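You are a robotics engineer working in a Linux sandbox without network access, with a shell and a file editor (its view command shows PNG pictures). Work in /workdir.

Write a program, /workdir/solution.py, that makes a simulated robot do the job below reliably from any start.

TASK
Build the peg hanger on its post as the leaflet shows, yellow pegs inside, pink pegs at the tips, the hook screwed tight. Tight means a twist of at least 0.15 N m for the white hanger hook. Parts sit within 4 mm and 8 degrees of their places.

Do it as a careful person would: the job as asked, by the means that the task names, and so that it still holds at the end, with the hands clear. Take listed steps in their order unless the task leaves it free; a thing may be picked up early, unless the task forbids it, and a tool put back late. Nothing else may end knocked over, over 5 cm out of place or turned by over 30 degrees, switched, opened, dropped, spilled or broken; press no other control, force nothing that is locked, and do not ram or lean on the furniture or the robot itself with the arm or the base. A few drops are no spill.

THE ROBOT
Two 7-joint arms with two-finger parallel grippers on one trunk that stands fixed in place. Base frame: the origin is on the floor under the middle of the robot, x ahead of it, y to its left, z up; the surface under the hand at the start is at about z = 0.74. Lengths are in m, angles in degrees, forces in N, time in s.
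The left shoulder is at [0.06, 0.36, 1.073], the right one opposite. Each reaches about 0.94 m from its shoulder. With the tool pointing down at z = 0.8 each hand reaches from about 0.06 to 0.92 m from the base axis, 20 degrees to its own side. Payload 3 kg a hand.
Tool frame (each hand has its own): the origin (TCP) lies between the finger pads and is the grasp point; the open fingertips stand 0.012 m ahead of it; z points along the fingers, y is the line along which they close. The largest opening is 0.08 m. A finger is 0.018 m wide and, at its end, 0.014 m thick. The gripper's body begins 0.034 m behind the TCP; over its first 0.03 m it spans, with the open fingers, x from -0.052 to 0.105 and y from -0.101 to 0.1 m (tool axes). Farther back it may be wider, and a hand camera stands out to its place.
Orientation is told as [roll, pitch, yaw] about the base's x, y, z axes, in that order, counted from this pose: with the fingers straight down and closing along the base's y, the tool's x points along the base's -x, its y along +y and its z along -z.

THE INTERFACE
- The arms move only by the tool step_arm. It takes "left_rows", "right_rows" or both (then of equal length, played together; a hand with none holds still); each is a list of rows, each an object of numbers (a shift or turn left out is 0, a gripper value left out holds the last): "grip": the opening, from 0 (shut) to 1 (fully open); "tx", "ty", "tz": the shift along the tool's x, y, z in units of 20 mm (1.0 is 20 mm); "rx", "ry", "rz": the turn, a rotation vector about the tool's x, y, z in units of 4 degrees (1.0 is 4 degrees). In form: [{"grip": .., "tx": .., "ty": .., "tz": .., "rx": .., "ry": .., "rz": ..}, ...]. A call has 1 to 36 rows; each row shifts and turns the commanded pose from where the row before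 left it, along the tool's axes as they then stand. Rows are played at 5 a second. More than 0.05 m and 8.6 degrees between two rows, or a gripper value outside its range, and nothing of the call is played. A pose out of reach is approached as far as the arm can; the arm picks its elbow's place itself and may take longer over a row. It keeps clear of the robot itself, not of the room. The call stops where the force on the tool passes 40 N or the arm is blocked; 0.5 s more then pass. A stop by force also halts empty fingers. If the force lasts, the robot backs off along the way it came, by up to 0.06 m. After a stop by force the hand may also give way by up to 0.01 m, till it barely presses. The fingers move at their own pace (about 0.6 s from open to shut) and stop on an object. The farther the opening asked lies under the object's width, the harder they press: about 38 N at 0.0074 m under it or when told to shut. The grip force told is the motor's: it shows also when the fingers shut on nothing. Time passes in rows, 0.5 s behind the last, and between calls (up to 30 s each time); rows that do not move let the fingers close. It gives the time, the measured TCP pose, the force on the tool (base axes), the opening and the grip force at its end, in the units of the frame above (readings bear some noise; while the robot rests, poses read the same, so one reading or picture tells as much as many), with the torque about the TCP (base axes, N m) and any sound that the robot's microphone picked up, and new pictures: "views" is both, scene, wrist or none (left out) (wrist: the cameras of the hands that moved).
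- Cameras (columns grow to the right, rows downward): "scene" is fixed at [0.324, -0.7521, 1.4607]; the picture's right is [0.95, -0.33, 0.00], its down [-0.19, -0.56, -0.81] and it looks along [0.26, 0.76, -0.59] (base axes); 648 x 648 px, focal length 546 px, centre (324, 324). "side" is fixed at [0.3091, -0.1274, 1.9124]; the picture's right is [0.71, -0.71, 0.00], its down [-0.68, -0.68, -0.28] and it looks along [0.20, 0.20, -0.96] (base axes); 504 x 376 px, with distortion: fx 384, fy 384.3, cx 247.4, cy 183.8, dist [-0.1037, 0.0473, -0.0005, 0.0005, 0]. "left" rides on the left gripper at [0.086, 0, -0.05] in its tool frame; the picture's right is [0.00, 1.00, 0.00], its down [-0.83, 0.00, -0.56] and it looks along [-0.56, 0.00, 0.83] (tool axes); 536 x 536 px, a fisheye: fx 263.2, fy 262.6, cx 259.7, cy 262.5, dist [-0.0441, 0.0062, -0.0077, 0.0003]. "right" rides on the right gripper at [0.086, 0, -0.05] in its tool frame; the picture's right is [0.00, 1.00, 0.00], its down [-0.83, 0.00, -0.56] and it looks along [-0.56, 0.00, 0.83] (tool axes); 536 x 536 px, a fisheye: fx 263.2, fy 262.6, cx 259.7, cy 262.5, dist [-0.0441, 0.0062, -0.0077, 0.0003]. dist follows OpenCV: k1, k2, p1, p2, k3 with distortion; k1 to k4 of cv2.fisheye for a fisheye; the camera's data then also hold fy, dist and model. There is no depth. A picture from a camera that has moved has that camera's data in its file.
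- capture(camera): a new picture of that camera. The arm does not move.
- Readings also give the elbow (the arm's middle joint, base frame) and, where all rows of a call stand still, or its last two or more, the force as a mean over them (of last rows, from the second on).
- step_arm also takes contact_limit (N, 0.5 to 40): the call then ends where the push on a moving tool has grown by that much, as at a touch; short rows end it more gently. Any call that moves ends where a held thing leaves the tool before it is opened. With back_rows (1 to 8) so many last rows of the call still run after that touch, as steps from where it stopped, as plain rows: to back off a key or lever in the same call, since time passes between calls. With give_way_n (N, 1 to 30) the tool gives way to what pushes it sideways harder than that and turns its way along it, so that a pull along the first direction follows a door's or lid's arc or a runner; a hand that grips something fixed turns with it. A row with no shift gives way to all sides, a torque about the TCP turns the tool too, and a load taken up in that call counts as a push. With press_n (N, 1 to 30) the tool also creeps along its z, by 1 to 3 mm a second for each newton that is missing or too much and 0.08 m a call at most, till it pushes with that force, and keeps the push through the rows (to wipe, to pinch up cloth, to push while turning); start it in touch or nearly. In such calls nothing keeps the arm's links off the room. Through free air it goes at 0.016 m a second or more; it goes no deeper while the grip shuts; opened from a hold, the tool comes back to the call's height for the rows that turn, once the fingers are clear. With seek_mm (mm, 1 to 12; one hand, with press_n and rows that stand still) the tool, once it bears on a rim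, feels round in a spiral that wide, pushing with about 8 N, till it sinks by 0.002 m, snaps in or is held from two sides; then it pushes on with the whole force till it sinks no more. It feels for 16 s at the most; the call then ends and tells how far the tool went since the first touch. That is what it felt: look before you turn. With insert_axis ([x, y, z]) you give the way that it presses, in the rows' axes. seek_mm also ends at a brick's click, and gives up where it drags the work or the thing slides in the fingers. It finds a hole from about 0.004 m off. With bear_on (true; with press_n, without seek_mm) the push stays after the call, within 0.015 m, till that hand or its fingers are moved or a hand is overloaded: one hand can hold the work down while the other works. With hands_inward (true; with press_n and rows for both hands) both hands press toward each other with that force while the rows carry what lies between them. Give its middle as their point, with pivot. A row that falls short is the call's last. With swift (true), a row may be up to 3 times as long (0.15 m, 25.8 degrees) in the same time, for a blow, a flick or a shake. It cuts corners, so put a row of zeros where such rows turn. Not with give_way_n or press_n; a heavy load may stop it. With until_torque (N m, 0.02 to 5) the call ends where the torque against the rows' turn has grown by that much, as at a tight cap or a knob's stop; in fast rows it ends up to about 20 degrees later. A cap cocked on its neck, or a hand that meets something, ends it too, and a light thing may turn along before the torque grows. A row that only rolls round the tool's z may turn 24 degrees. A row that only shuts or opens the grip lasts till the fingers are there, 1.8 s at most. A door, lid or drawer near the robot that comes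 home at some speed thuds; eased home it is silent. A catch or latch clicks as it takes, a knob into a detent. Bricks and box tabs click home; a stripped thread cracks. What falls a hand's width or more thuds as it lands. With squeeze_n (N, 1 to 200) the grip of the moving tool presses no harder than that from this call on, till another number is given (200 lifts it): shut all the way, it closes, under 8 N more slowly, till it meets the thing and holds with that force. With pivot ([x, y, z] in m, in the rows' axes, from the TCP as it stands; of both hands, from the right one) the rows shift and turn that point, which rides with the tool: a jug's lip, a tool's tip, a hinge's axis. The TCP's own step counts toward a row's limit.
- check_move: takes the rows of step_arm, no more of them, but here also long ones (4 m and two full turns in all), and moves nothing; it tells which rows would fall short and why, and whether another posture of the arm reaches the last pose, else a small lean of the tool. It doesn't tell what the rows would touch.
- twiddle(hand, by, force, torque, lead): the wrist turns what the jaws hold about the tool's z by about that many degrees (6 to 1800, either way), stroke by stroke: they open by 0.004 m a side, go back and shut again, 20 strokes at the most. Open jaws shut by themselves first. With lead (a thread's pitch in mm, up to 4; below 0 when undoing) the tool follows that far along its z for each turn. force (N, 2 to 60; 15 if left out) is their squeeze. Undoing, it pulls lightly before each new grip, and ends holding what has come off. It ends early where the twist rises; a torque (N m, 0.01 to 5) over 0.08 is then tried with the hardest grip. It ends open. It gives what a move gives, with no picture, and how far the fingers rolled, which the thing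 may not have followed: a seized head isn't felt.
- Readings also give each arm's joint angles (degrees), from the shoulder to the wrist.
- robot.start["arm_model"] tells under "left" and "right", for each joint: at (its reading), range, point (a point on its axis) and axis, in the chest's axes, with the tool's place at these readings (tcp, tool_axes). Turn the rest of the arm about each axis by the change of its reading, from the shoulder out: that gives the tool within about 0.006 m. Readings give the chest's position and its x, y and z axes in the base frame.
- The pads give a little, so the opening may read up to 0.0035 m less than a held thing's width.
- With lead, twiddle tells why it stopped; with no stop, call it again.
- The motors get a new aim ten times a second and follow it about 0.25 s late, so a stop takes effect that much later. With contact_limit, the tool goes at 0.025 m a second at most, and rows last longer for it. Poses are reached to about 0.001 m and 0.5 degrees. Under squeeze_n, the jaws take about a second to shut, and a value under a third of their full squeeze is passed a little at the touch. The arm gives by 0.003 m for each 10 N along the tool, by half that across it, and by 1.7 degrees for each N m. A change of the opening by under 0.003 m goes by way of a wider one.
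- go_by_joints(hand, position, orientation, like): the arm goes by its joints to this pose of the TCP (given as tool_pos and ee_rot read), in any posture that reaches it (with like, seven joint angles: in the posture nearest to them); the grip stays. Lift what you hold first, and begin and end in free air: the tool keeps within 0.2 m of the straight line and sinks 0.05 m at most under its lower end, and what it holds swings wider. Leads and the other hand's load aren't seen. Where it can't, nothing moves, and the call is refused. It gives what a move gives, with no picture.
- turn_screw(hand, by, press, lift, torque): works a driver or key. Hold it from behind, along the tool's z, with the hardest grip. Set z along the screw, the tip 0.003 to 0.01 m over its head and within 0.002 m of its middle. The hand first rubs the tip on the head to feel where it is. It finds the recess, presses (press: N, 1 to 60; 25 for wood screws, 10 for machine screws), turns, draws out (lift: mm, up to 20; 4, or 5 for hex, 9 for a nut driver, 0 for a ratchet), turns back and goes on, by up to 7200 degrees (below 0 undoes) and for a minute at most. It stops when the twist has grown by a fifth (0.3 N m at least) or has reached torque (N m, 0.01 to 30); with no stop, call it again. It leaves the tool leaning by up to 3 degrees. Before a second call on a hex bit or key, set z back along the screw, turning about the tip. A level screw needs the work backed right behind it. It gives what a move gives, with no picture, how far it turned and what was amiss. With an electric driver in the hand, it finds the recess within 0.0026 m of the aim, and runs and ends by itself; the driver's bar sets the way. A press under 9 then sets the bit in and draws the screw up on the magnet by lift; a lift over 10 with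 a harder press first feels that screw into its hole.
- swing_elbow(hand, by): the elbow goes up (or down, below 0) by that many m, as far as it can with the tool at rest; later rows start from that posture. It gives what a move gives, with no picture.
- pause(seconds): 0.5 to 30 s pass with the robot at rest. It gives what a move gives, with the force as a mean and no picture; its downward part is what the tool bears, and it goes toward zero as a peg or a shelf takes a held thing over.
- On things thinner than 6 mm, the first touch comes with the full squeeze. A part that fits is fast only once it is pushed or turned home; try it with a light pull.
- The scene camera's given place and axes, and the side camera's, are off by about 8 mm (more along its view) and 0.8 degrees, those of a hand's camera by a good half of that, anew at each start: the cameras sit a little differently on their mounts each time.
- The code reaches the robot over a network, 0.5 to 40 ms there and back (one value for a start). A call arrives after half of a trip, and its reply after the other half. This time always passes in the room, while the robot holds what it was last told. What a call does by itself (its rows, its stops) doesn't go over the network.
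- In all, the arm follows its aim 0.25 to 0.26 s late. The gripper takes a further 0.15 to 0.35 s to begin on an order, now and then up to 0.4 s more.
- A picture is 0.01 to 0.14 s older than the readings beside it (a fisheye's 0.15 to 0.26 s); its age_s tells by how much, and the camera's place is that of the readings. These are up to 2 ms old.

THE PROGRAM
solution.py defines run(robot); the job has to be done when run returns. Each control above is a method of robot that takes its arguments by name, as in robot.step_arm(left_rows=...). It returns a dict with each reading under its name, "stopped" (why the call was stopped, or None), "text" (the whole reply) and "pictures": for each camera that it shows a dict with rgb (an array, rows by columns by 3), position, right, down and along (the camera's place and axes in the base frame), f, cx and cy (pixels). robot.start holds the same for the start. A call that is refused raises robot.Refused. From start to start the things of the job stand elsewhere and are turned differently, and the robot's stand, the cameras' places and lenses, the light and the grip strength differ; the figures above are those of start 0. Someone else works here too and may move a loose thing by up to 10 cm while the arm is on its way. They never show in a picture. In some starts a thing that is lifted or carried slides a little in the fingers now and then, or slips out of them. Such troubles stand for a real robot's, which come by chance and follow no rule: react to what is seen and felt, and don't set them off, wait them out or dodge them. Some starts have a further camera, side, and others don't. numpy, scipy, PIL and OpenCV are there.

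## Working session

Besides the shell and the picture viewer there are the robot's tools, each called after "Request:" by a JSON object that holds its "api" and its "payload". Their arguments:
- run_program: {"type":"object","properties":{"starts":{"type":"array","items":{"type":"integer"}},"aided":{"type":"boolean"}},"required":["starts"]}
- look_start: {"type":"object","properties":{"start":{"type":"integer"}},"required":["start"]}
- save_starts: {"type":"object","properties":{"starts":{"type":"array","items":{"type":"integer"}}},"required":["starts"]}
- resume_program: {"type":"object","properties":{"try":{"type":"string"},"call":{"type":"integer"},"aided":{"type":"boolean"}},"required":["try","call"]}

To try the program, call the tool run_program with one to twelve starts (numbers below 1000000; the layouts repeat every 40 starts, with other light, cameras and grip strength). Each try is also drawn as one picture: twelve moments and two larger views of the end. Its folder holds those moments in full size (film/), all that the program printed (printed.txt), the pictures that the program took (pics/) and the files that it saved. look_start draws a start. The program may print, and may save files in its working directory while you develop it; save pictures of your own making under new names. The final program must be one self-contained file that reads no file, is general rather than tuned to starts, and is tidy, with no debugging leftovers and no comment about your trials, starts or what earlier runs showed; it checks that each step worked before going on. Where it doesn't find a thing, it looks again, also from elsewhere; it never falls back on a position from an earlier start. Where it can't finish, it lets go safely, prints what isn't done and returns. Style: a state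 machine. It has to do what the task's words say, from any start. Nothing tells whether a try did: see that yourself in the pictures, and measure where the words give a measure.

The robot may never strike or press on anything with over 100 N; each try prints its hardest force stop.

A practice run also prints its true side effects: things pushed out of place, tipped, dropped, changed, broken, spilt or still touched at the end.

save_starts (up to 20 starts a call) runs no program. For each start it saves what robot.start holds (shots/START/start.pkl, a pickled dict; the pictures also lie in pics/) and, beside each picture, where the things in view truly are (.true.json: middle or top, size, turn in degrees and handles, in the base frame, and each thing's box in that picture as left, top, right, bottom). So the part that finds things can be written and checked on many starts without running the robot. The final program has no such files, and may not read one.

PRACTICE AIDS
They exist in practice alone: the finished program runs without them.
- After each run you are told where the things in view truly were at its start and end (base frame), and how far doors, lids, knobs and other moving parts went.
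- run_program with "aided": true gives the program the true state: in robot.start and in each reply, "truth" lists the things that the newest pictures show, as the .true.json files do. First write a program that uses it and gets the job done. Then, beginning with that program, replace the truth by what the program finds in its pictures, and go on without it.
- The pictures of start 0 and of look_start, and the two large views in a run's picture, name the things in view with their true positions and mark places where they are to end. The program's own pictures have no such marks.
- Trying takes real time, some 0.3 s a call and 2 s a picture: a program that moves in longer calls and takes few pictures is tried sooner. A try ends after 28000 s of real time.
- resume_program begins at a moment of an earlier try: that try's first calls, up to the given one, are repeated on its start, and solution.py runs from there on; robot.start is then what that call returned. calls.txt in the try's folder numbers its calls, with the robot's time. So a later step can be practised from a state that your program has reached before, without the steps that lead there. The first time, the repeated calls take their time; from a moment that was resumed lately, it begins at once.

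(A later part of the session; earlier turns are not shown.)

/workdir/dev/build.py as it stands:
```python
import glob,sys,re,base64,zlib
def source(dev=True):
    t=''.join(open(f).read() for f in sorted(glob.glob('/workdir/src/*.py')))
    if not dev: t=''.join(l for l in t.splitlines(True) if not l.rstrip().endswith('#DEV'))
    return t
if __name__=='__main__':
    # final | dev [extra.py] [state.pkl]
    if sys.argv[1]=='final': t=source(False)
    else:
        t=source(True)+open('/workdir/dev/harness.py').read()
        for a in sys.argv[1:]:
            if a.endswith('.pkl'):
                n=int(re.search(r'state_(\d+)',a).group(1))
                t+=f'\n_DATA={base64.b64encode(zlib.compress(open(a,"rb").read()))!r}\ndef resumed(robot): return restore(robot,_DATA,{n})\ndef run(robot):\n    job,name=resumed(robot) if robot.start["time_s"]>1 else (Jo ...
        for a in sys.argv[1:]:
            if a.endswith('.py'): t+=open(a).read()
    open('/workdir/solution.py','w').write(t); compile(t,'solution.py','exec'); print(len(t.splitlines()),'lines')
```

```bash
cd /workdir; cat src/30_vision.py | sed -n 215,400p; cat dev/x_drop.py dev/x_plan1.py
```

```text
    """How much of a colour a view shows over a patch of a level plane."""

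    def __init__(self, view, colour, low, high, level, others, cell=2 * MM):
        self.low, self.level, self.cell, self.eye = np.array(low), level, cell, spot(view.camera)
        counts = np.ceil((np.array(high) - low) / cell / 3).astype(int) * 3
        self.points = np.dstack([*np.indices(counts) * cell + self.low[:, None, None], np.full(counts, level)])
        coarse = self.points[1::3, 1::3].reshape(-1, 3)
        seen = view.shows(coarse)
        for other in others:
            seen[seen] = ~other.hides(coarse[seen], self.eye, MM)
        self.seen = np.kron(seen.reshape(counts // 3), np.ones((3, 3), bool))
        self.values = np.float32(self.seen * (view.likeness(colour, view.project(self.points)) + 1) / 2)

    def shadow(self, shape, pose):
        """The corners of each solid as the eye sees them on the plane, in cells."""
        polygons = []
        for corners in shape.corners:
            rays = carried(pose, corners) - self.eye
            ground = self.eye[:2] + rays[:, :2] * (self.level - self.eye[2]) / np.minimum(rays[:, 2:], -0.02)
            polygons.append((ground - self.low) / self.cell)
        return polygons

    def best_shift(self, shape, pose, radius):
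        """Shifts the pose to where the shape's silhouette covers the colour best."""
        polygons, slack, band = self.shadow(shape, pose), int(radius / self.cell), 4
        corner = np.floor(np.concatenate(polygons).min(0)).astype(int) - band - 1
        size = np.ceil(np.concatenate(polygons).max(0)).astype(int) + band + 2 - corner
        if size.max() > 300:
            return 0.0, pose
        inside = painted([polygon - corner for polygon in polygons], size)
        around = cv2.dilate(inside, np.ones((2 * band + 1,) * 2)) - inside
        crop = np.float32([[1, 0, slack - corner[1]], [0, 1, slack - corner[0]]])
        window = cv2.warpAffine(self.values, crop, tuple(int(n) for n in size[::-1] + 2 * slack))
        scores = cv2.matchTemplate(window, inside / inside.sum() - around / around.sum(), cv2.TM_CCORR)
        cells = np.subtract(np.unravel_index(scores.argmax(), scores.shape), slack)
        nearer = (self.eye[2] - carried(pose, shape.middle)[2]) / (self.eye[2] - self.level)
        return scores.max(), shift(*cells * self.cell * nearer) @ pose

    def erase(self, shape, pose):
        self.values *= 1 - cv2.dilate(painted(self.shadow(shape, pose), self.values.shape), np.ones((5, 5)))


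def painted(polygons, size):
    image = np.zeros(size, np.uint8)
    for points in polygons:
        cv2.fillConvexPoly(image, cv2.convexHull(np.int32(points[:, ::-1] * 16)), 1, shift=4)
    return np.float32(image)


def search(view, shape, low, high, others=(), rests=(EYE,), level=TABLE, most=1):
    """Finds things of this shape in an area; returns their merits and poses, the best first."""
    chart = Chart(view, shape.colour, np.subtract(low, 0.08), np.add(high, 0.08), level, others)
    extent = np.ptp(shape.cloud, axis=0)
    scale = np.sqrt(np.prod(np.sort(extent)[1:])) / 3.5 / chart.cell
    allowed = np.float32(((chart.points[..., :2] > low) & (chart.points[..., :2] < high)).all(-1))
    found = []
    for _ in range(most + 3):
        blobs = cv2.GaussianBlur(chart.values, (0, 0), scale) - cv2.GaussianBlur(chart.values, (0, 0), 2 * scale)
        row, column = np.unravel_index((blobs * allowed).argmax(), blobs.shape)
        if (blobs * allowed).max() < 0.03 or sum(merit > SURE for merit, _ in found) >= most:
            break
        merit, pose = best_pose(view, chart, shape, chart.points[row, column], rests, others)
        cv2.circle(allowed, (int(column), int(row)), int(2 * scale), 0, -1)
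        if merit > LIKELY:
            chart.erase(shape, pose)
            found.append((merit, pose))
    return sorted(found, key=lambda item: -item[0])[:most]


def best_pose(view, chart, shape, seed, rests, others):
    """Tries the shape in every rest and heading near a seed point."""
    step = 6 if np.ptp(shape.cloud[:, 0]) > 0.12 else 15
    radius = max(0.05, np.ptp(shape.cloud[:, 1]) - 0.02)
    seed = seed + (chart.eye - seed) * shape.middle[2] / (chart.eye[2] - seed[2])
    guesses = []
    for rest in rests:
        centred = shift(*-carried(rest, shape.middle)[:2]) @ rest
        for yaw in range(0, shape.period if lean_of(rest) < 1 else 360, step):
            guesses.append(chart.best_shift(shape, shift(*seed[:2], chart.level) @ turn(z=yaw) @ centred, radius))
    guesses.sort(key=lambda guess: -guess[0])
    tried, best = [], (0.0, None)
    for score, guess in guesses:
        if len(tried) == 2 + 2 * len(rests) or score < max(0.2, 0.7 * guesses[0][0]):
            break
        if all(apart(guess, other)[1] > 14 for other in tried):
            tried.append(guess)
            best = max(best, appraise(shape, guess, [view], [chart], ON_TABLE, others), key=first)
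    return best


def appraise(shape, guess, views, charts, spreads, others):
    """Fits a guess; returns its merit, by edges and by colour, and the pose."""
    middle = carried(guess, shape.middle)
    near = [other for other in others if norm(other.middle - middle) < 0.3]
    pose, match = fit(shape, guess, views, spreads, COARSE[1:], near, shift(*middle))
    return match * (0.5 + 0.5 * np.median([chart.best_shift(shape, pose, 0)[0] for chart in charts])), pose


SURE, LIKELY = 0.5, 0.25


class Hull:
    """The cells of the space over a place that several views show in a colour that nothing known explains."""

    CELL, COUNTS = 4 * MM, (110, 110, 36)

    def __init__(self, views, colour, place, things):
        self.low = np.array([*place[:2] - np.multiply(self.COUNTS[:2], self.CELL / 2), TABLE + self.CELL / 2])
        points = (np.indices(self.COUNTS, np.float32).reshape(3, -1).T * self.CELL + self.low)
        votes = np.array([self.votes(view, colour, points, things) for view in views])
        likely = np.flatnonzero((votes > 0).sum(0) >= 1)
        for view, cast in zip(views, votes):
            seen = view.shows(points[likely])
            for thing in things:
                seen[seen] = ~thing.hides(points[likely[seen]], spot(view.camera), MM)
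            cast[likely[~seen]] = 0
        self.score = gaussian_filter(votes.sum(0).reshape(self.COUNTS), 0.7, mode="nearest")
        self.solid = (((votes > 0).sum(0) >= 2) & (votes.min(0) > -0.5)).reshape(self.COUNTS)

    @staticmethod
    def votes(view, colour, points, things):
        likeness = view.likeness(colour, np.dstack(np.indices(view.image.shape[:2])[::-1]))
        known = [view.project(carried(thing.pose, corners))[:, ::-1]
                 for thing in things if thing.shape.colour == colour for corners in thing.shape.corners]
        likeness[cv2.dilate(painted(known, likeness.shape), np.ones((7, 7))) > 0] = 0
        return sample(np.float32(likeness), view.project(points).reshape(Hull.COUNTS[0], -1, 2)).ravel()

    def lumps(self, most):
        """The cells of the largest lumps."""
        labels = label(gaussian_filter(np.float32(self.solid), 1.5) > 0.04)[0] * self.solid
        sizes = np.bincount(labels.ravel())[1:]
        return [np.argwhere(labels == index + 1) * self.CELL + self.low
                for index in np.argsort(-sizes)[:most] if sizes[index] > 12]

    def guesses(self, shape, lump, count):
        """Different poses in which the shape lies well within the colour around a lump."""
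        cloud = shape.cloud[::len(shape.cloud) // 50 + 1] - shape.cloud.mean(0)
        turns = Rotation.random(5000, random_state=0).as_matrix()
        turned = np.einsum("rij,pj->rpi", turns, cloud)
        best, places = np.full(len(turns), -np.inf), np.zeros((len(turns), 3))
        for step in itertools.product((-6, 0, 6), (-6, 0, 6), (-16, -8, 0)):
            middles = np.tile(lump.mean(0) + np.multiply(step, MM), (len(turns), 1))
            middles[:, 2] = np.maximum(middles[:, 2], TABLE - 2 * MM - turned[..., 2].min(1))
            cells = np.rint((turned + middles[:, None] - self.low) / self.CELL).astype(int)
            scores = self.score[tuple(np.clip(cells, 0, np.subtract(self.COUNTS, 1)).T)].mean(0)
            places[scores > best], best = middles[scores > best], np.maximum(best, scores)
        poses = []
        for index in np.argsort(-best)[:300]:
            pose = framed(places[index], turns[index].T) @ shift(*-shape.cloud.mean(0))
            alike = [pose @ turn(z=yaw) for yaw in range(0, 360, shape.period)]
            if len(poses) < count and all(apart(twin, other)[1] > 28 for twin in alike for other in poses):
                poses.append(pose)
        return poses


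def laid_down(shape, pose, levels):
    """The poses near this one in which the shape rests on a plane at one of the levels."""
    middle, poses = carried(pose, shape.middle), []
    for rest, level in itertools.product(shape.rests, levels):
        righting = swing(pose[:3, :3] @ rest[2, :3], [0, 0, 1])
        height = level + carried(rest, shape.middle)[2]
        if lean_of(righting) < 35 and abs(height - middle[2]) < 0.015:
            poses.append(shift(*middle[:2], height) @ righting @ shift(*-middle) @ pose)
    return poses


def search_around(views, shape, place, things, levels):
    """Finds things of this shape near a place, however they lie; returns merits and poses.

    A pose that rests on one of the levels is preferred to one that leans on something.
    """
    low, high = place[:2] - 0.2, place[:2] + 0.2
    charts = [Chart(view, shape.colour, low - 0.15, high + 0.15, TABLE, things) for view in views]
    rests = [rest for rest in shape.rests
             if (np.degrees(np.arctan2(rest[2, 1], rest[2, 0])) + 1) % 360 < shape.period or abs(rest[2, 2]) > 0.99]
    resting = [pose for view in views for _, pose in search(view, shape, low, high, things, rests)]
    hull, leaning = Hull(views, shape.colour, place, things), []
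    for lump in hull.lumps(2):
        guesses = hull.guesses(shape, lump, 40)
        guesses.sort(key=lambda pose: -sum(chart.best_shift(shape, pose, 0)[0] for chart in charts))
        fits = sorted((appraise(shape, pose, views, charts, (5, 5, 5, 10, 10, 10), things) for pose in guesses[:12]), key=first)
        resting += [pose for _, near in fits[-3:] for pose in laid_down(shape, near, levels)]
        leaning += [(0.85 * merit, pose) for merit, pose in fits[-1:]]
    found = leaning + [appraise(shape, pose, views, charts, ON_TABLE, things) for pose in resting]
    log("  around", shape.name, len(leaning), [(round(float(m), 2), say(P)) for m, P in found])  #DEV
    return found

# practice drops: open the fingers on the way, as a slip would
_RNG = [None]; _PLAN = {}; _ARM = [None]
_WIN = {"hub": (0.035, 0.11), "arm": (0.04, 0.13), "hook": (0.05, 0.2), "yellow peg": (0.08, 0.3), "pink peg": (0.08, 0.3)}
_carry = Job.carry
def carry(self):
    if _RNG[0] is None:
        _RNG[0] = r = np.random.default_rng(int(1e4 * abs(self.rig.robot.start["left_tool_pos"][0]) + 1e7 * abs(self.rig.robot.start["right_tool_pos"][1])))
        _PLAN.update(DROPS(r)); log("PLAN", _PLAN)
    name = self.hand.load.shape.name
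    if name in _PLAN and _PLAN[name] and self.move.seat.parent is not None and self.move.seat not in self.bench.holes:
        _PLAN[name][0] -= 1
        if _PLAN[name][0] < 0:
            _PLAN[name].pop(0); _ARM[0] = (spot(self.bench.post.pose), _RNG[0].uniform(*_WIN[name]))
    try: return _carry(self)
    finally: _ARM[0] = None
Job.carry = carry
_call3 = Rig.call
_play = Hand.play
def play(self, poses, opening=None, **options):
    if _ARM[0] and self.load is not None:
        c, r = _ARM[0]
        d = [norm((carried(p @ self.hold, self.load.shape.middle) - c)[:2]) for p in poses[:36]]
        k = next((i for i, x in enumerate(d) if x < r), None)
        if k is not None:
            _ARM[0] = None; w = self.width; k = max(0, k - 1)
            log("DROP", self.load.shape.name, say(poses[k] @ self.hold), "r", round(d[k] * 1e3))
            def call(rig, control, **a):
                rows = a[self.side + "_rows"]; rows[k]["grip"] = float((w + 0.006) / 0.08)
                Rig.call = _call3
                n = min(len(rows), k + 5)
                _call3(rig, control, **{self.side + "_rows": rows[:n]})
                return _call3(rig, control, **{self.side + "_rows": [{"grip": 0.0}]})
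            Rig.call = call
    return _play(self, poses, opening, **options)
Hand.play = play
def DROPS(r):
    return {"hub": [0] * (r.random() < 0.35), "arm": [int(r.integers(1, 6))], "hook": [0], "yellow peg": [int(r.integers(0, 3)), int(r.integers(0, 2))], "pink peg": [int(r.integers(0, 3)), 1]}
```

```bash
cd /workdir; cat src/50_plan.py
```

```text
# ---------------------------------------------------------------- the room

def find_wall(view, axis, along, across):
    """The foot of a wall: where the wood gives way to a bluer tone."""
    points = np.full((len(along), len(across), 3), TABLE)
    points[..., axis], points[..., 1 - axis] = along[:, None], across
    seen = view.shows(points.reshape(-1, 3)).reshape(points.shape[:2])
    rows = seen.mean(1) > 0.4
    blue = np.percentile(np.where(seen, sample(view.tone, view.project(points))[..., 2], 9), 20, axis=1)[rows]
    wood = blue < (np.median(blue[:40]) + np.median(blue[-15:])) / 2
    return along[rows][wood].max() if wood.any() else along[-1]


def find_leaflet(views, low, high):
    """Where between two lines of y a leaflet stands, white within its edges and less so around them."""
    ring = np.concatenate([np.linspace(start, end, 10, False)
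                           for start, end in zip(oblong(2, 2), np.roll(oblong(2, 2), 1, 0))])
    probes = np.concatenate([stacked(ring * np.add([148.5, 210], margin) + [148.5, 0], [0])
                             for margin in (-9, -22, 9, 22)])
    poses = [shift(x, y, TABLE) @ turn(z=yaw) for x in np.arange(0.74, 1.0, 0.012)
             for y in np.arange(low, high, 0.015) for yaw in range(-15, 16, 3)]
    points = np.array([carried(pose @ SHEET, probes * MM) for pose in poses])
    signs = np.repeat([1, -1], len(probes) // 2)
    scores = sum(view.likeness("white", view.project(points)) @ signs for view in views)
    return fit(LEAFLET, poses[scores.argmax()], views, (8, 8, 3, 0, 0, 2))


# ---------------------------------------------------------------- keeping clear

HAND_BULK = np.array([[[-31, -104, -120], [31, 104, -60]], [[-56, -21, -88], [-28, 21, -43]],
                      [[72, -21, -89], [113, 21, -42]], [[28, -8, -103], [82, 8, -63]],
                      [[-47, -47, -260], [47, 47, -117]], [[-26, -96, -165], [26, 96, -117]]]) * MM
WRIST_RADIUS = 0.085
FINGERS = slice(-6, None)


@functools.cache
def hand_boxes(millimetres):
    """The hand as boxes; the last six are the fingers, with room to spare sideways."""
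    boxes = np.r_[HAND_BULK, gripper_shape(millimetres * MM).boxes()]
    boxes[FINGERS] += np.array([[-1, -1, 0], [1, 1, 0]]) * MM
    return boxes


def backed(tool, pose, distance):
    """A tool pose on its way to a part in this pose: from above if both are fairly upright, else along the fingers."""
    return raised(tool, distance) if lean_of(pose) < 20 and lean_of(tool @ DOWN) < 45 else tool @ shift(z=-distance)


class Space:
    """The free space between the walls (x of the back one, y of the left one) and some things."""

    def __init__(self, walls, things):
        self.walls = walls
        self.points = np.concatenate([np.zeros((0, 3))] + [thing.points() for thing in things])

    def near(self, low, high):
        return self.points[((self.points > low - 0.03) & (self.points < high + 0.03)).all(1)]

    def box_gaps(self, boxes, pose):
        """Each box's distance from the nearest thing or wall, and its height over the table."""
        middles = carried(pose, boxes.mean(1))
        spans = np.ptp(boxes, axis=1) / 2 @ abs(pose[:3, :3]).T
        low, high = middles - spans, middles + spans
        gaps = np.minimum((self.walls - high[:, :2]).min(1), 0.03)
        near = self.near(low.min(0), high.max(0))
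        if len(near):
            local = carried(inverse(pose), near)
            outside = np.maximum(np.maximum(boxes[:, None, 0] - local, local - boxes[:, None, 1]), 0)
            gaps = np.minimum(gaps, np.sqrt(np.einsum("bpk,bpk->bp", outside, outside).min(1)))
        return gaps, low[:, 2] - TABLE

    def part_gap(self, shape, pose):
        """A part's distance from the nearest thing or wall."""
        corners = carried(pose, np.concatenate(shape.corners))
        near = carried(inverse(pose), self.near(corners.min(0), corners.max(0)))
        gaps = [(near @ normals.T - depths).max(1).min(initial=0.03) for normals, depths, _, _ in shape.solids]
        return min(*gaps, (self.walls - corners[:, :2]).min())

    def hand_gaps(self, hand, tool, opening):
        """The room around the fingers and around the rest of the hand."""
        gaps = np.minimum(*self.box_gaps(hand_boxes(round(opening / MM)), tool))
        wrist = hand.wrist(tool)[0]
        around = min(*self.walls - wrist[:2], wrist[2] - TABLE, norm(self.points - wrist).min(initial=1)) - WRIST_RADIUS
        return gaps[FINGERS].min(), min(gaps[:-6].min(), around)

    def crowding(self, hand, tool, opening, pose=EYE):
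        """What it costs to bring the tool to a part in this pose; infinite where it cannot be done."""
        least = 1.0
        for distance in (0, 0.02, 0.05, 0.08):
            passed = backed(tool, pose, distance)
            if hand.strain(passed) == np.inf:
                return np.inf
            fingers, body = self.hand_gaps(hand, passed, opening)
            least = min(least, body)
            if fingers < 0.5 * MM or least < 3 * MM:
                return np.inf
        return 3 * max(0.0, 1 - least / 0.012)

    def travel_gap(self, hand, tool, opening):
        gap = min(self.hand_gaps(hand, tool, opening))
        if hand.load is not None:
            shape, pose = hand.load.shape, tool @ hand.hold
            gap = min(gap, self.part_gap(shape, pose), shape.bottom(pose) - TABLE)
        return gap

    def route(self, hand, goal, opening):
        """The corners of a free way from the hand's aim to a goal, with as wide a margin as there is."""
        start = hand.aim
        ends = [(end, self.travel_gap(hand, end, opening)) for end in (start, goal)]
        least = min(0.2 * MM, ends[0][1])
        far = norm(spot(goal)[:2] - spot(start)[:2]) > 0.07
        ways = [out + back[::-1] for out in self.exits(hand, start, far) for back in self.exits(hand, goal, far)]
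        ways.sort(key=lambda way: norm(np.diff([spot(pose) for pose in way], axis=0)).sum() + 0.02 * len(way))

        def passable(pose, margin):
            wanted = min([margin] + [gap - MM + 0.1 * apart(end, pose)[0] for end, gap in ends])
            return hand.within_reach(pose) and self.travel_gap(hand, pose, opening) >= max(wanted, least)

        def free(one, other, margin):
            key = one.tobytes(), other.tobytes(), margin
            if key not in checked:
                checked[key] = all(passable(pose, margin) for pose in hand.line(one, other, 0.015, 10)[::-1])
            return checked[key]

        checked = {}
        for margin, way in itertools.product((0.012, 0.006, 0.003), ways):
            legs = sorted(zip(way, way[1:]), key=lambda leg: norm(spot(leg[0]) - spot(leg[1])))
            if all(free(*leg, margin) for leg in legs):
                return way[1:]
        raise Setback(f"no free way for the {hand.side} hand")

    def exits(self, hand, pose, far):
        """Short ways out of a pose: straight up, or first to one side."""
        lowest = self.box_gaps(hand_boxes(0), pose)[1].min() - 0.025
        if hand.load is not None:
            lowest = min(lowest, hand.load.shape.bottom(pose @ hand.hold) - TABLE)
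        least = max(0.0, 0.08 - lowest) if far else 0.0
        ways = [[pose, raised(pose, least + more)] if least + more else [pose]
                for more in (0, 0.025, 0.05, 0.08, 0.12, 0.18)]
        for step in polygon(1, 6):
            near, aside = shift(*0.025 * step) @ pose, shift(*0.13 * step) @ pose
            ways += [[pose, side, raised(side, least + more)] for side in (near, aside) for more in (0.03, 0.12)]
            ways.append([pose, raised(pose, least + 0.05), raised(aside, least + 0.12)])
        behind = pose @ shift(z=-0.08)
        return ways + [[pose, behind, raised(behind, least + more)] for more in (0, 0.08)]


# ---------------------------------------------------------------- grasps

Grasp = collections.namedtuple("Grasp", "tool width cost drop", defaults=[0.0])
Move = collections.namedtuple("Move", "cost hand part grasp seat goal errand", defaults=[None])
Drag = collections.namedtuple("Drag", "hand part tool step")
SPARE_OPENING = 11 * MM
TILTS = 0, 10, -10, 20, -20, 30, -30, 40, -40


def tip_depth(tilt):
    """How far the fingertips reach below the grasp point (mm)."""
    return 12 * np.cos(np.radians(tilt)) + 9.5 * abs(np.sin(np.radians(tilt)))


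def from_above(x, z, heading, tilt, width, cost=0.0):
    tool = shift(x * MM, 0, z * MM) @ turn(z=heading) @ DOWN @ turn(y=tilt)
    return Grasp(tool, width * MM, cost + abs(tilt) / 15 + (tilt / 40) ** 2)


def slanting(floor, side, heading, tilt, width, cost):
    """A grasp whose fingertips keep off two planes: one at a height, and one to the side that they point to."""
    sine, cosine = abs(np.sin(np.radians(tilt))), np.cos(np.radians(tilt))
    tips = shift(np.sign(tilt) * (1.5 - side + 9.5 * cosine) * MM, 0, (floor + 9.5 * sine) * MM)
    return Grasp(turn(z=heading) @ tips @ DOWN @ turn(y=tilt) @ shift(z=-12 * MM), width * MM, cost)


def lying_peg_grasp(heading, tilt):
    """A slanting grasp of a peg's head that keeps the fingers off the table; the peg is let go half way in."""
    width, half = (20.2, 7) if heading % 180 else (14, 10.1)
    return slanting(-4.7, half, heading, tilt, width, 6 + abs(abs(tilt) - 45) / 10)._replace(drop=28 * MM)


def rolled_arm_grasp(roll, x, heading, tilt):
    """A slanting grasp of an arm that lies on its side or its back, to stand it on end."""
    width, half = (9.8, 8) if roll % 180 else (16, 4.9)
    grasp = from_above(x, 1.5 - half + tip_depth(tilt), heading, tilt, width, 2)
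    return grasp._replace(tool=shift(z=4.9 * MM) @ turn(x=roll) @ grasp.tool)


def all_round(shape, grasps, step):
    """The grasps turned in steps about the shape's axis, but for those in which the hand would hit the shape."""
    space = Space(np.full(2, np.inf), [Part(shape, EYE)])
    turned = [grasp._replace(tool=turn(z=yaw) @ grasp.tool) for grasp in grasps for yaw in range(0, 360, step)]
    return [grasp for grasp in turned
            if space.box_gaps(hand_boxes(round((grasp.width + SPARE_OPENING) / MM)), grasp.tool)[0].min() > 0]


def hub_grasps():
    """By the pin or by a tab; from the side for a hub that lies upside down."""
    pin = [from_above(0, 36.5 + tip_depth(tilt), 0, tilt, 11.4) for tilt in TILTS]
    tabs = [from_above(36, 20 + tip_depth(tilt), heading, tilt, 6, 3) for heading in (0, 180) for tilt in TILTS]
    sideways = [from_above(44, 32, heading, sign * tilt, 6, 3)
                for heading, sign in ((0, 1), (180, -1)) for tilt in (90, 104)]
    return all_round(HUB, pin, 20) + all_round(HUB, tabs + sideways, 60)


def arm_grasps():
    bar = [from_above(x, 1.5 + tip_depth(tilt), heading, tilt, 16, (x - 25) / 50 + 0.5 * (heading == 0))
           for x in (25, 45, 70, 95, 112) for heading in (0, 180) for tilt in TILTS]
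    socket = [from_above(0.1, 11.3 + tip_depth(tilt), heading, tilt, 21, 1.5)
              for heading in (90, 270) for tilt in TILTS]
    sideways = [slanting(10.8, 8, heading, sign * tilt, 21, 5) for heading in (90, 270) for sign in (1, -1)
                for tilt in (35, 45, 55)]
    return bar + socket + sideways + [rolled_arm_grasp(roll, 88, heading, sign * tilt) for roll in (90, 180, 270)
                                      for heading, sign in ((0, 1), (180, -1)) for tilt in (15, 25, 40)]


def hook_grasps():
    """By the ring's wire or across the ring; by the boss for a hook that lies on its side."""
    steep = -95, -80, -65, 65, 80, 95
    wire = [from_above(0, RING, 0, tilt, 8.7) for tilt in TILTS + steep]
    wire = [grasp._replace(tool=grasp.tool @ shift(z=-21.5 * MM)) for grasp in wire]
    ring = [from_above(0, RING + 2, 90, tilt, 50.1, 3) for tilt in TILTS + steep]
    boss = [from_above(4 * np.sign(tilt), 6.5 + tip_depth(tilt), 0, tilt, 30) for tilt in (-68, 68)]
    return all_round(HOOK, wire + ring, 180) + all_round(HOOK, boss, 20)


def peg_grasps():
    """By the head. For a slot with little room, the peg is let go before it is home."""
    headings = 0, 90, 180, 270
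    head = [from_above(0, 1.3 + tip_depth(tilt), heading, tilt, *((20.2, 2.5) if heading % 180 else (14, 0)))
            for heading in headings for tilt in range(-30, 31, 5)]
    early = [grasp._replace(cost=grasp.cost + drop / 9, drop=drop * MM) for grasp in head for drop in (18, 36)]
    return head + early + [lying_peg_grasp(heading, sign * tilt)
                           for heading in headings for sign in (1, -1) for tilt in (30, 40, 50, 60, 75, 90)]


@functools.cache
def grasps_of(shape):
    return {HUB: hub_grasps, ARM: arm_grasps, HOOK: hook_grasps}.get(shape, peg_grasps)()


def presses_on(part):
    """Tool poses in which the shut fingertips hover just over the top of a part, the best first."""
    points, way = part.points(), part.lengthwise
    choices = np.random.default_rng(0).uniform([-35, -0.46, -9, 0], [60, 0.46, 9, 360], (8000, 4))
    for tilt, share, side, heading in sorted(choices, key=lambda choice: norm(choice[:3] / [30, 0.3, 9])):
        place = part.middle + share * np.ptp(points @ way) * way
        place[2] = points[norm((points - place)[:, :2]) < 0.017, 2].max(initial=place[2]) + 3 * MM
        tip = np.array([-np.clip(tilt, -9, 9), side, 12]) * MM
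        yield shift(*place) @ turn(z=heading) @ DOWN @ turn(y=tilt) @ shift(*-tip)


def sticks_behind(part, way):
    """Poses of an upright peg about to push a part one way: low at its centre of mass, else at its highest end."""
    points = part.points()
    high = points[points[:, 2] > max(TABLE + 12.5 * MM, points[:, 2].min() + 12 * MM)]
    aims = [(10.6, high.mean(0))] if len(high) else []
    if not 0.5 < abs(part.lengthwise[:2] @ way) < 0.97:
        aims.insert(0, (6, carried(part.pose, part.shape.centre)))
    for height, aim in aims:
        lane = shift(*aim[:2], TABLE + (height + PEG_DEPTH) * MM) @ turn(z=np.degrees(np.arctan2(way[1], way[0])))
        along, across, _ = carried(inverse(lane), points).T
        start = lane @ shift(along[abs(across) < 9 * MM].min(initial=0) - 14 * MM)
        yield from (start @ turn(z=yaw) for yaw in sorted(range(0, 360, 15), key=lambda yaw: abs(wrapped(yaw, 90))))


def sweep(step):
    """The shifts along a step on the table, the farthest first."""
    return [shift(*step * share) for share in np.linspace(1, 0, int(norm(step) / 0.012) + 2)]


def shunning(tool, shunned):
    """The surcharge for a tool pose that is like those at which something went wrong."""
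    return sum(2.0 for other in shunned if norm(spot(tool) - spot(other)) < 0.012 and apart(tool, other)[1] < 16)


def best_move(walls, things, offers, goals, grasps, shunned):
    """The cheapest way for one hand to take one of the offered parts to one of the goals.

    Offers are (cost, hand, part) and goals are (cost, seat, pose of the part).
    """
    options = []
    for (price, hand, part), grasp in itertools.product(offers, grasps):
        taking = price + grasp.cost + hand.strain(part.pose @ grasp.tool)
        if taking < np.inf:
            options += [Move(taking + cost + hand.strain(goal @ grasp.tool), hand, part, grasp, seat, goal)
                        for cost, seat, goal in goals if seat.parent is None or lean_of(grasp.tool @ DOWN) < 62]
    spaces = {part: Space(walls, [thing for thing in things if thing is not part]) for _, _, part in offers}
    known, best = {}, None

    def crowding(move, pose):
        tool = pose @ move.grasp.tool
        key = move.hand, tool.tobytes()
        if key not in known:
            known[key] = spaces[move.part].crowding(move.hand, tool, move.grasp.width + SPARE_OPENING, pose)
            known[key] += shunning(tool, shunned)
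        return known[key]

    for move in sorted(options, key=lambda move: move.cost):
        bound = np.inf if best is None else best.cost
        if move.cost >= bound:
            break
        cost = move.cost + crowding(move, move.part.pose)
        if cost < bound:
            cost += crowding(move, raised(move.goal, min(move.grasp.drop, move.seat.depth)))
            best = move._replace(cost=cost) if cost < bound else best
    return best
```

```bash
sleep 420; cat /tmp/simall.txt; cat /workdir/dev/s1.txt /workdir/dev/s2.txt | cut -c1-200
```

```text
0 Rh/10 La La/10 La La La La Rh/10 Ly Ry Ly Ly Ly Ly Lp Lp/5 Lp Lp Lp Rp 38s 
      |l wall 137 sw 29 q1 49 marg 23 err 0 |r sw 27 q1 30 marg 37 err 0 | swings 4 dev 13 calls 141
1 Lh RELAY:La/10w RELAY:La/10w La La La La RELAY:La/20w(6) La La Rh/30w(9) Ly/5 Ry/5 Ly Ly Ly Ly Lp/10 Lp/10 Rp Lp Lp Lp 43s 
      |l wall 177 sw 37 q1 45 marg 22 err 0 |r sw 29 q1 54 marg 25 err 0 | swings 3 dev 6 calls 153
2 Rh La La La La La RELAY:Law La Rh/30(6) Ly/10 Ly/25(6) Ry/5 Ry Ry Ry Lp/5 Rp/15 Lp/25 Rp Rp Rp 38s 
      |l wall 129 sw 32 q1 58 marg 25 err 0 |r sw 14 q1 54 marg 32 err 0 | swings 7 dev 7 calls 152
3 RELAY:La/10w Rh Ra/20 La La La La La Rh/20 TOWl[-27. -17.   0.](-1) Ry Ly Ry Ly Ly Ry/30 Rp/15 Lp Lp Lp Lp Lpw 42s 
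      |l wall 122 sw 31 q1 44 marg 33 err 0 |r sw 23 q1 83 marg 37 err 0 | swings 6 dev 14 calls 151
4 Lh La/20(7) RELAY:La/20w(6) La La La La La Rh/40(7) Ly/5 Ly RELAY:Ry Ly Ry Ry Ry Rp/30w(8) Lp/5 Lp/5 Rp Rp Rp 37s 
      |l wall 144 sw 33 q1 39 marg 25 err 0 |r sw 27 q1 76 marg 27 err 0 | swings 9 dev 8 calls 162
5 Rh/30w(8) La La La La La RELAY:La/20w(8) La Rh TOWl[  1. -38.   0.](0) Ry/10 Ly Ry Ly/10 Ry Ry/5 Rp/25 Lp/5 Lp/5 Rp Rp Rp/5 39s 
      |l wall 130 sw 27 q1 63 marg 34 err 0 |r sw 28 q1 78 marg 25 err 0 | swings 8 dev 12 calls 155
6 Lh RELAY:Ra/20w(5) La La La La La RELAY:La/20w(6) La Rh/20 Ry/5 Ly Ry Ly Ly Ly Rp/15 Lp/5 Rp Lp Lp Lp 50s 
      |l wall 151 sw 29 q1 40 marg 34 err 0 |r sw 19 q1 56 marg 26 err 0 | swings 9 dev 13 calls 167
7 Rh La Ra Ra La La RELAY:La/10(5) La/10 Rh/10 Ly/10 Ly Ry Ly/5 Ry Ry Rp/30(5) Lp/15 Rp Lp Lp Rp 38s 
      |l wall 159 sw 29 q1 47 marg 27 err 0 |r sw 27 q1 61 marg 22 err 0 | swings 8 dev 13 calls 161
8 Rh RELAY:La/45w(10) La/10(6) La La La La La Rh/30 Ly Ry Ly Ly Ly Ry Lp/10 Lp Lp Lp Rp Rp 45s 
      |l wall 145 sw 25 q1 50 marg 28 err 0 |r sw 16 q1 72 marg 36 err 0 | swings 6 dev 12 calls 149
9 Lh La La La La La La/10 Rh/10 Ly Ry Ly Ly/5 Ly/10 Ry Lp/5 Lp Lp Lp Rp Rp 35s 
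      |l wall 216 sw 28 q1 42 marg 17 err 0 |r sw 25 q1 73 marg 37 err 0 | swings 7 dev 12 calls 142
10 Lh La La La La La DRAGl[906. 354. 750.][-39.  -9.]/19 RELAY:La/30(7) La Rh Ry/10 Ly Ly/20 Ry Ry Ry Rp/15 Lp Lp/10 Rp Rp Rp 42s 
      |l wall 126 sw 29 q1 47 marg 25 err 0 |r sw 27 q1 31 marg 35 err 0 | swings 4 dev 5 calls 146
11 Lh/20 La/20(6) La La La La RELAY:La/20w(6) La Rh/10 Ly/10 Ry Ly Ly/5 Ly/10 Ly Lp/15(6) Lp/15 Rp Lp Lp Rp 40s 
      |l wall 172 sw 40 q1 53 marg 26 err 0 |r sw 17 q1 46 marg 33 err 0 | swings 5 dev 14 calls 148
12 Rh/40(7) Ra/10 La La La La La Rh/10 Ly Ry Ly Ly Ly Ly Lp/5 Lp Lp Lp Lp Lp 36s 
      |l wall 204 sw 30 q1 45 marg 28 err 0 |r sw 29 q1 73 marg 22 err 0 | swings 3 dev 11 calls 133
13 DRAGl[803.  88. 750.][10. 39.]/20 RELAY:La/10w Lh RELAY:La/20w La La La La La La Rh/30(5) Ly/5 RELAY:Ry Ly Ly/15 Ry Ry Ry Rp/30w(8) Lp/30w(7) Lp/20 Rp Rp Rp 55s 
      |l wall 175 sw 31 q1 70 marg 25 err 0 |r sw 36 q1 36 marg 25 err 0 | swings 13 dev 13 calls 182
14 DRAGr[ 657. -111.  750.][  7. -70.]/10 Rh La La Ra Ra La La Rh TOWl[-32. -21.   0.](-1) Ry/10 Ly Ry Ly Ly Ly Rp/15 Lp Lp Lp Lp Lp/15 70s 
      |l wall 132 sw 28 q1 54 marg 36 err 0 |r sw 32 q1 44 marg 35 err 0 | swings 8 dev 13 calls 152
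15 Rh/10 Ra RELAY:La/10w La La La La La/10 Rh/10 Ly/10(6) RELAY:Ry Ly/5 Ly/20 Ry Ry Ry Lp/10(6) Rp/30(6) Lp/5 Rp Rp Rp 43s 
      |l wall 130 sw 34 q1 43 marg 28 err 0 |r sw 24 q1 41 marg 30 err 0 | swings 9 dev 14 calls 171
16 Rh/20 RELAY:Law La La La La La/10 La/10 Rh/10 Ly Ry Ly Ly/5 Ry Ry Lp/5 Lp Lp Lp/5 Rp Rp 39s 
      |l wall 185 sw 28 q1 35 marg 33 err 0 |r sw 30 q1 56 marg 34 err 0 | swings 6 dev 7 calls 152
17 Lh La La La La La La/20 Rh/30 Ly Ry Ly Ly Ly Ly/10 Lp Lp/5 Lp Lp Rp Rp 35s 
      |l wall 222 sw 29 q1 40 marg 29 err 0 |r sw 18 q1 60 marg 38 err 0 | swings 2 dev 6 calls 135
18 Rh RELAY:Ra/10w(5) La/10 Ra Ra Ra La La Rh Ry/10 Ly Ry Ly/10 Ry Ry Rp/15 Lp Lp Lp Lp/10 Rp 41s 
      |l wall 116 sw 31 q1 40 marg 35 err 0 |r sw 24 q1 63 marg 33 err 0 | swings 14 dev 12 calls 168
19 Lh Ra/40(9) Ra La La La La Rh/30w(8) Ly/5 RELAY:Ry Ly Ly/30(6) Ry Ry Ry Rp/30w(11) Lp/5(5) Lp/25 Rp Rp Rp 33s 
      |l wall 139 sw 28 q1 38 marg 12 err 0 |r sw 31 q1 87 marg 21 err 0 | swings 12 dev 12 calls 168
0 Rh/10 La La/10 La La La La Rh/10 Ly Ry Ly Ly Ly Ly Lp Lp/5 Lp Lp Lp Rp 38s 
      |l wall 137 sw 29 q1 49 marg 23 err 0 |r sw 27 q1 30 marg 37 err 0 | swings 4 dev 13 calls 141
1 Lh RELAY:La/10w RELAY:La/10w La La La La RELAY:La/20w(6) La La Rh/30w(9) Ly/5 Ry/5 Ly Ly Ly Ly Lp/10 Lp/10 Rp Lp Lp Lp 43s 
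      |l wall 177 sw 37 q1 45 marg 22 err 0 |r sw 29 q1 54 marg 25 err 0 | swings 3 dev 6 calls 153
2 Rh La La La La La RELAY:Law La Rh/30(6) Ly/10 Ly/25(6) Ry/5 Ry Ry Ry Lp/5 Rp/15 Lp/25 Rp Rp Rp 38s 
      |l wall 129 sw 32 q1 58 marg 25 err 0 |r sw 14 q1 54 marg 32 err 0 | swings 7 dev 7 calls 152
3 RELAY:La/10w Rh Ra/20 La La La La La Rh/20 TOWl[-27. -17.   0.](-1) Ry Ly Ry Ly Ly Ry/30 Rp/15 Lp Lp Lp Lp Lpw 42s 
      |l wall 122 sw 31 q1 44 marg 33 err 0 |r sw 23 q1 83 marg 37 err 0 | swings 6 dev 14 calls 151
4 Lh La/20(7) RELAY:La/20w(6) La La La La La Rh/40(7) Ly/5 Ly RELAY:Ry Ly Ry Ry Ry Rp/30w(8) Lp/5 Lp/5 Rp Rp Rp 37s 
      |l wall 144 sw 33 q1 39 marg 25 err 0 |r sw 27 q1 76 marg 27 err 0 | swings 9 dev 8 calls 162
5 Rh/30w(8) La La La La La RELAY:La/20w(8) La Rh TOWl[  1. -38.   0.](0) Ry/10 Ly Ry Ly/10 Ry Ry/5 Rp/25 Lp/5 Lp/5 Rp Rp Rp/5 39s 
      |l wall 130 sw 27 q1 63 marg 34 err 0 |r sw 28 q1 78 marg 25 err 0 | swings 8 dev 12 calls 155
6 Lh RELAY:Ra/20w(5) La La La La La RELAY:La/20w(6) La Rh/20 Ry/5 Ly Ry Ly Ly Ly Rp/15 Lp/5 Rp Lp Lp Lp 50s 
      |l wall 151 sw 29 q1 40 marg 34 err 0 |r sw 19 q1 56 marg 26 err 0 | swings 9 dev 13 calls 167
7 Rh La Ra Ra La La RELAY:La/10(5) La/10 Rh/10 Ly/10 Ly Ry Ly/5 Ry Ry Rp/30(5) Lp/15 Rp Lp Lp Rp 38s 
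      |l wall 159 sw 29 q1 47 marg 27 err 0 |r sw 27 q1 61 marg 22 err 0 | swings 8 dev 13 calls 161
8 Rh RELAY:La/45w(10) La/10(6) La La La La La Rh/30 Ly Ry Ly Ly Ly Ry Lp/10 Lp Lp Lp Rp Rp 45s 
      |l wall 145 sw 25 q1 50 marg 28 err 0 |r sw 16 q1 72 marg 36 err 0 | swings 6 dev 12 calls 149
9 Lh La La La La La La/10 Rh/10 Ly Ry Ly Ly/5 Ly/10 Ry Lp/5 Lp Lp Lp Rp Rp 35s 
      |l wall 216 sw 28 q1 42 marg 17 err 0 |r sw 25 q1 73 marg 37 err 0 | swings 7 dev 12 calls 142
10 Lh La La La La La DRAGl[906. 354. 750.][-39.  -9.]/19 RELAY:La/30(7) La Rh Ry/10 Ly Ly/20 Ry Ry Ry Rp/15 Lp Lp/10 Rp Rp Rp 42s 
      |l wall 126 sw 29 q1 47 marg 25 err 0 |r sw 27 q1 31 marg 35 err 0 | swings 4 dev 5 calls 146
11 Lh/20 La/20(6) La La La La RELAY:La/20w(6) La Rh/10 Ly/10 Ry Ly Ly/5 Ly/10 Ly Lp/15(6) Lp/15 Rp Lp Lp Rp 40s 
      |l wall 172 sw 40 q1 53 marg 26 err 0 |r sw 17 q1 46 marg 33 err 0 | swings 5 dev 14 calls 148
12 Rh/40(7) Ra/10 La La La La La Rh/10 Ly Ry Ly Ly Ly Ly Lp/5 Lp Lp Lp Lp Lp 36s 
      |l wall 204 sw 30 q1 45 marg 28 err 0 |r sw 29 q1 73 marg 22 err 0 | swings 3 dev 11 calls 133
13 DRAGl[803.  88. 750.][10. 39.]/20 RELAY:La/10w Lh RELAY:La/20w La La La La La La Rh/30(5) Ly/5 RELAY:Ry Ly Ly/15 Ry Ry Ry Rp/30w(8) Lp/30w(7) Lp/20 Rp Rp Rp 55s 
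      |l wall 175 sw 31 q1 70 marg 25 err 0 |r sw 36 q1 36 marg 25 err 0 | swings 13 dev 13 calls 182
14 DRAGr[ 657. -111.  750.][  7. -70.]/10 Rh La La Ra Ra La La Rh TOWl[-32. -21.   0.](-1) Ry/10 Ly Ry Ly Ly Ly Rp/15 Lp Lp Lp Lp Lp/15 70s 
      |l wall 132 sw 28 q1 54 marg 36 err 0 |r sw 32 q1 44 marg 35 err 0 | swings 8 dev 13 calls 152
15 Rh/10 Ra RELAY:La/10w La La La La La/10 Rh/10 Ly/10(6) RELAY:Ry Ly/5 Ly/20 Ry Ry Ry Lp/10(6) Rp/30(6) Lp/5 Rp Rp Rp 43s 
      |l wall 130 sw 34 q1 43 marg 28 err 0 |r sw 24 q1 41 marg 30 err 0 | swings 9 dev 14 calls 171
16 Rh/20 RELAY:Law La La La La La/10 La/10 Rh/10 Ly Ry Ly Ly/5 Ry Ry Lp/5 Lp Lp Lp/5 Rp Rp 39s 
      |l wall 185 sw 28 q1 35 marg 33 err 0 |r sw 30 q1 56 marg 34 err 0 | swings 6 dev 7 calls 152
17 Lh La La La La La La/20 Rh/30 Ly Ry Ly Ly Ly Ly/10 Lp Lp/5 Lp Lp Rp Rp 35s 
      |l wall 222 sw 29 q1 40 marg 29 err 0 |r sw 18 q1 60 marg 38 err 0 | swings 2 dev 6 calls 135
18 Rh RELAY:Ra/10w(5) La/10 Ra Ra Ra La La Rh Ry/10 Ly Ry Ly/10 Ry Ry Rp/15 Lp Lp Lp Lp/10 Rp 41s 
      |l wall 116 sw 31 q1 40 marg 35 err 0 |r sw 24 q1 63 marg 33 err 0 | swings 14 dev 12 calls 168
19 Lh Ra/40(9) Ra La La La La Rh/30w(8) Ly/5 RELAY:Ry Ly Ly/30(6) Ry Ry Ry Rp/30w(11) Lp/5(5) Lp/25 Rp Rp Rp 33s 
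      |l wall 139 sw 28 q1 38 marg 12 err 0 |r sw 31 q1 87 marg 21 err 0 | swings 12 dev 12 calls 168
```

```bash
cd /workdir; python dev/build.py dev && cat dev/ev.sh
```

```text
2391 lines
# events of a run: bash dev/ev.sh runs/NNN_*
for d in "$@"; do echo "== $d"; grep -E "SETBACK|\] drag|towed|heard: (thud|crack)|found (pink|yellow)" $d/log.txt | cut -c1-130; done
```

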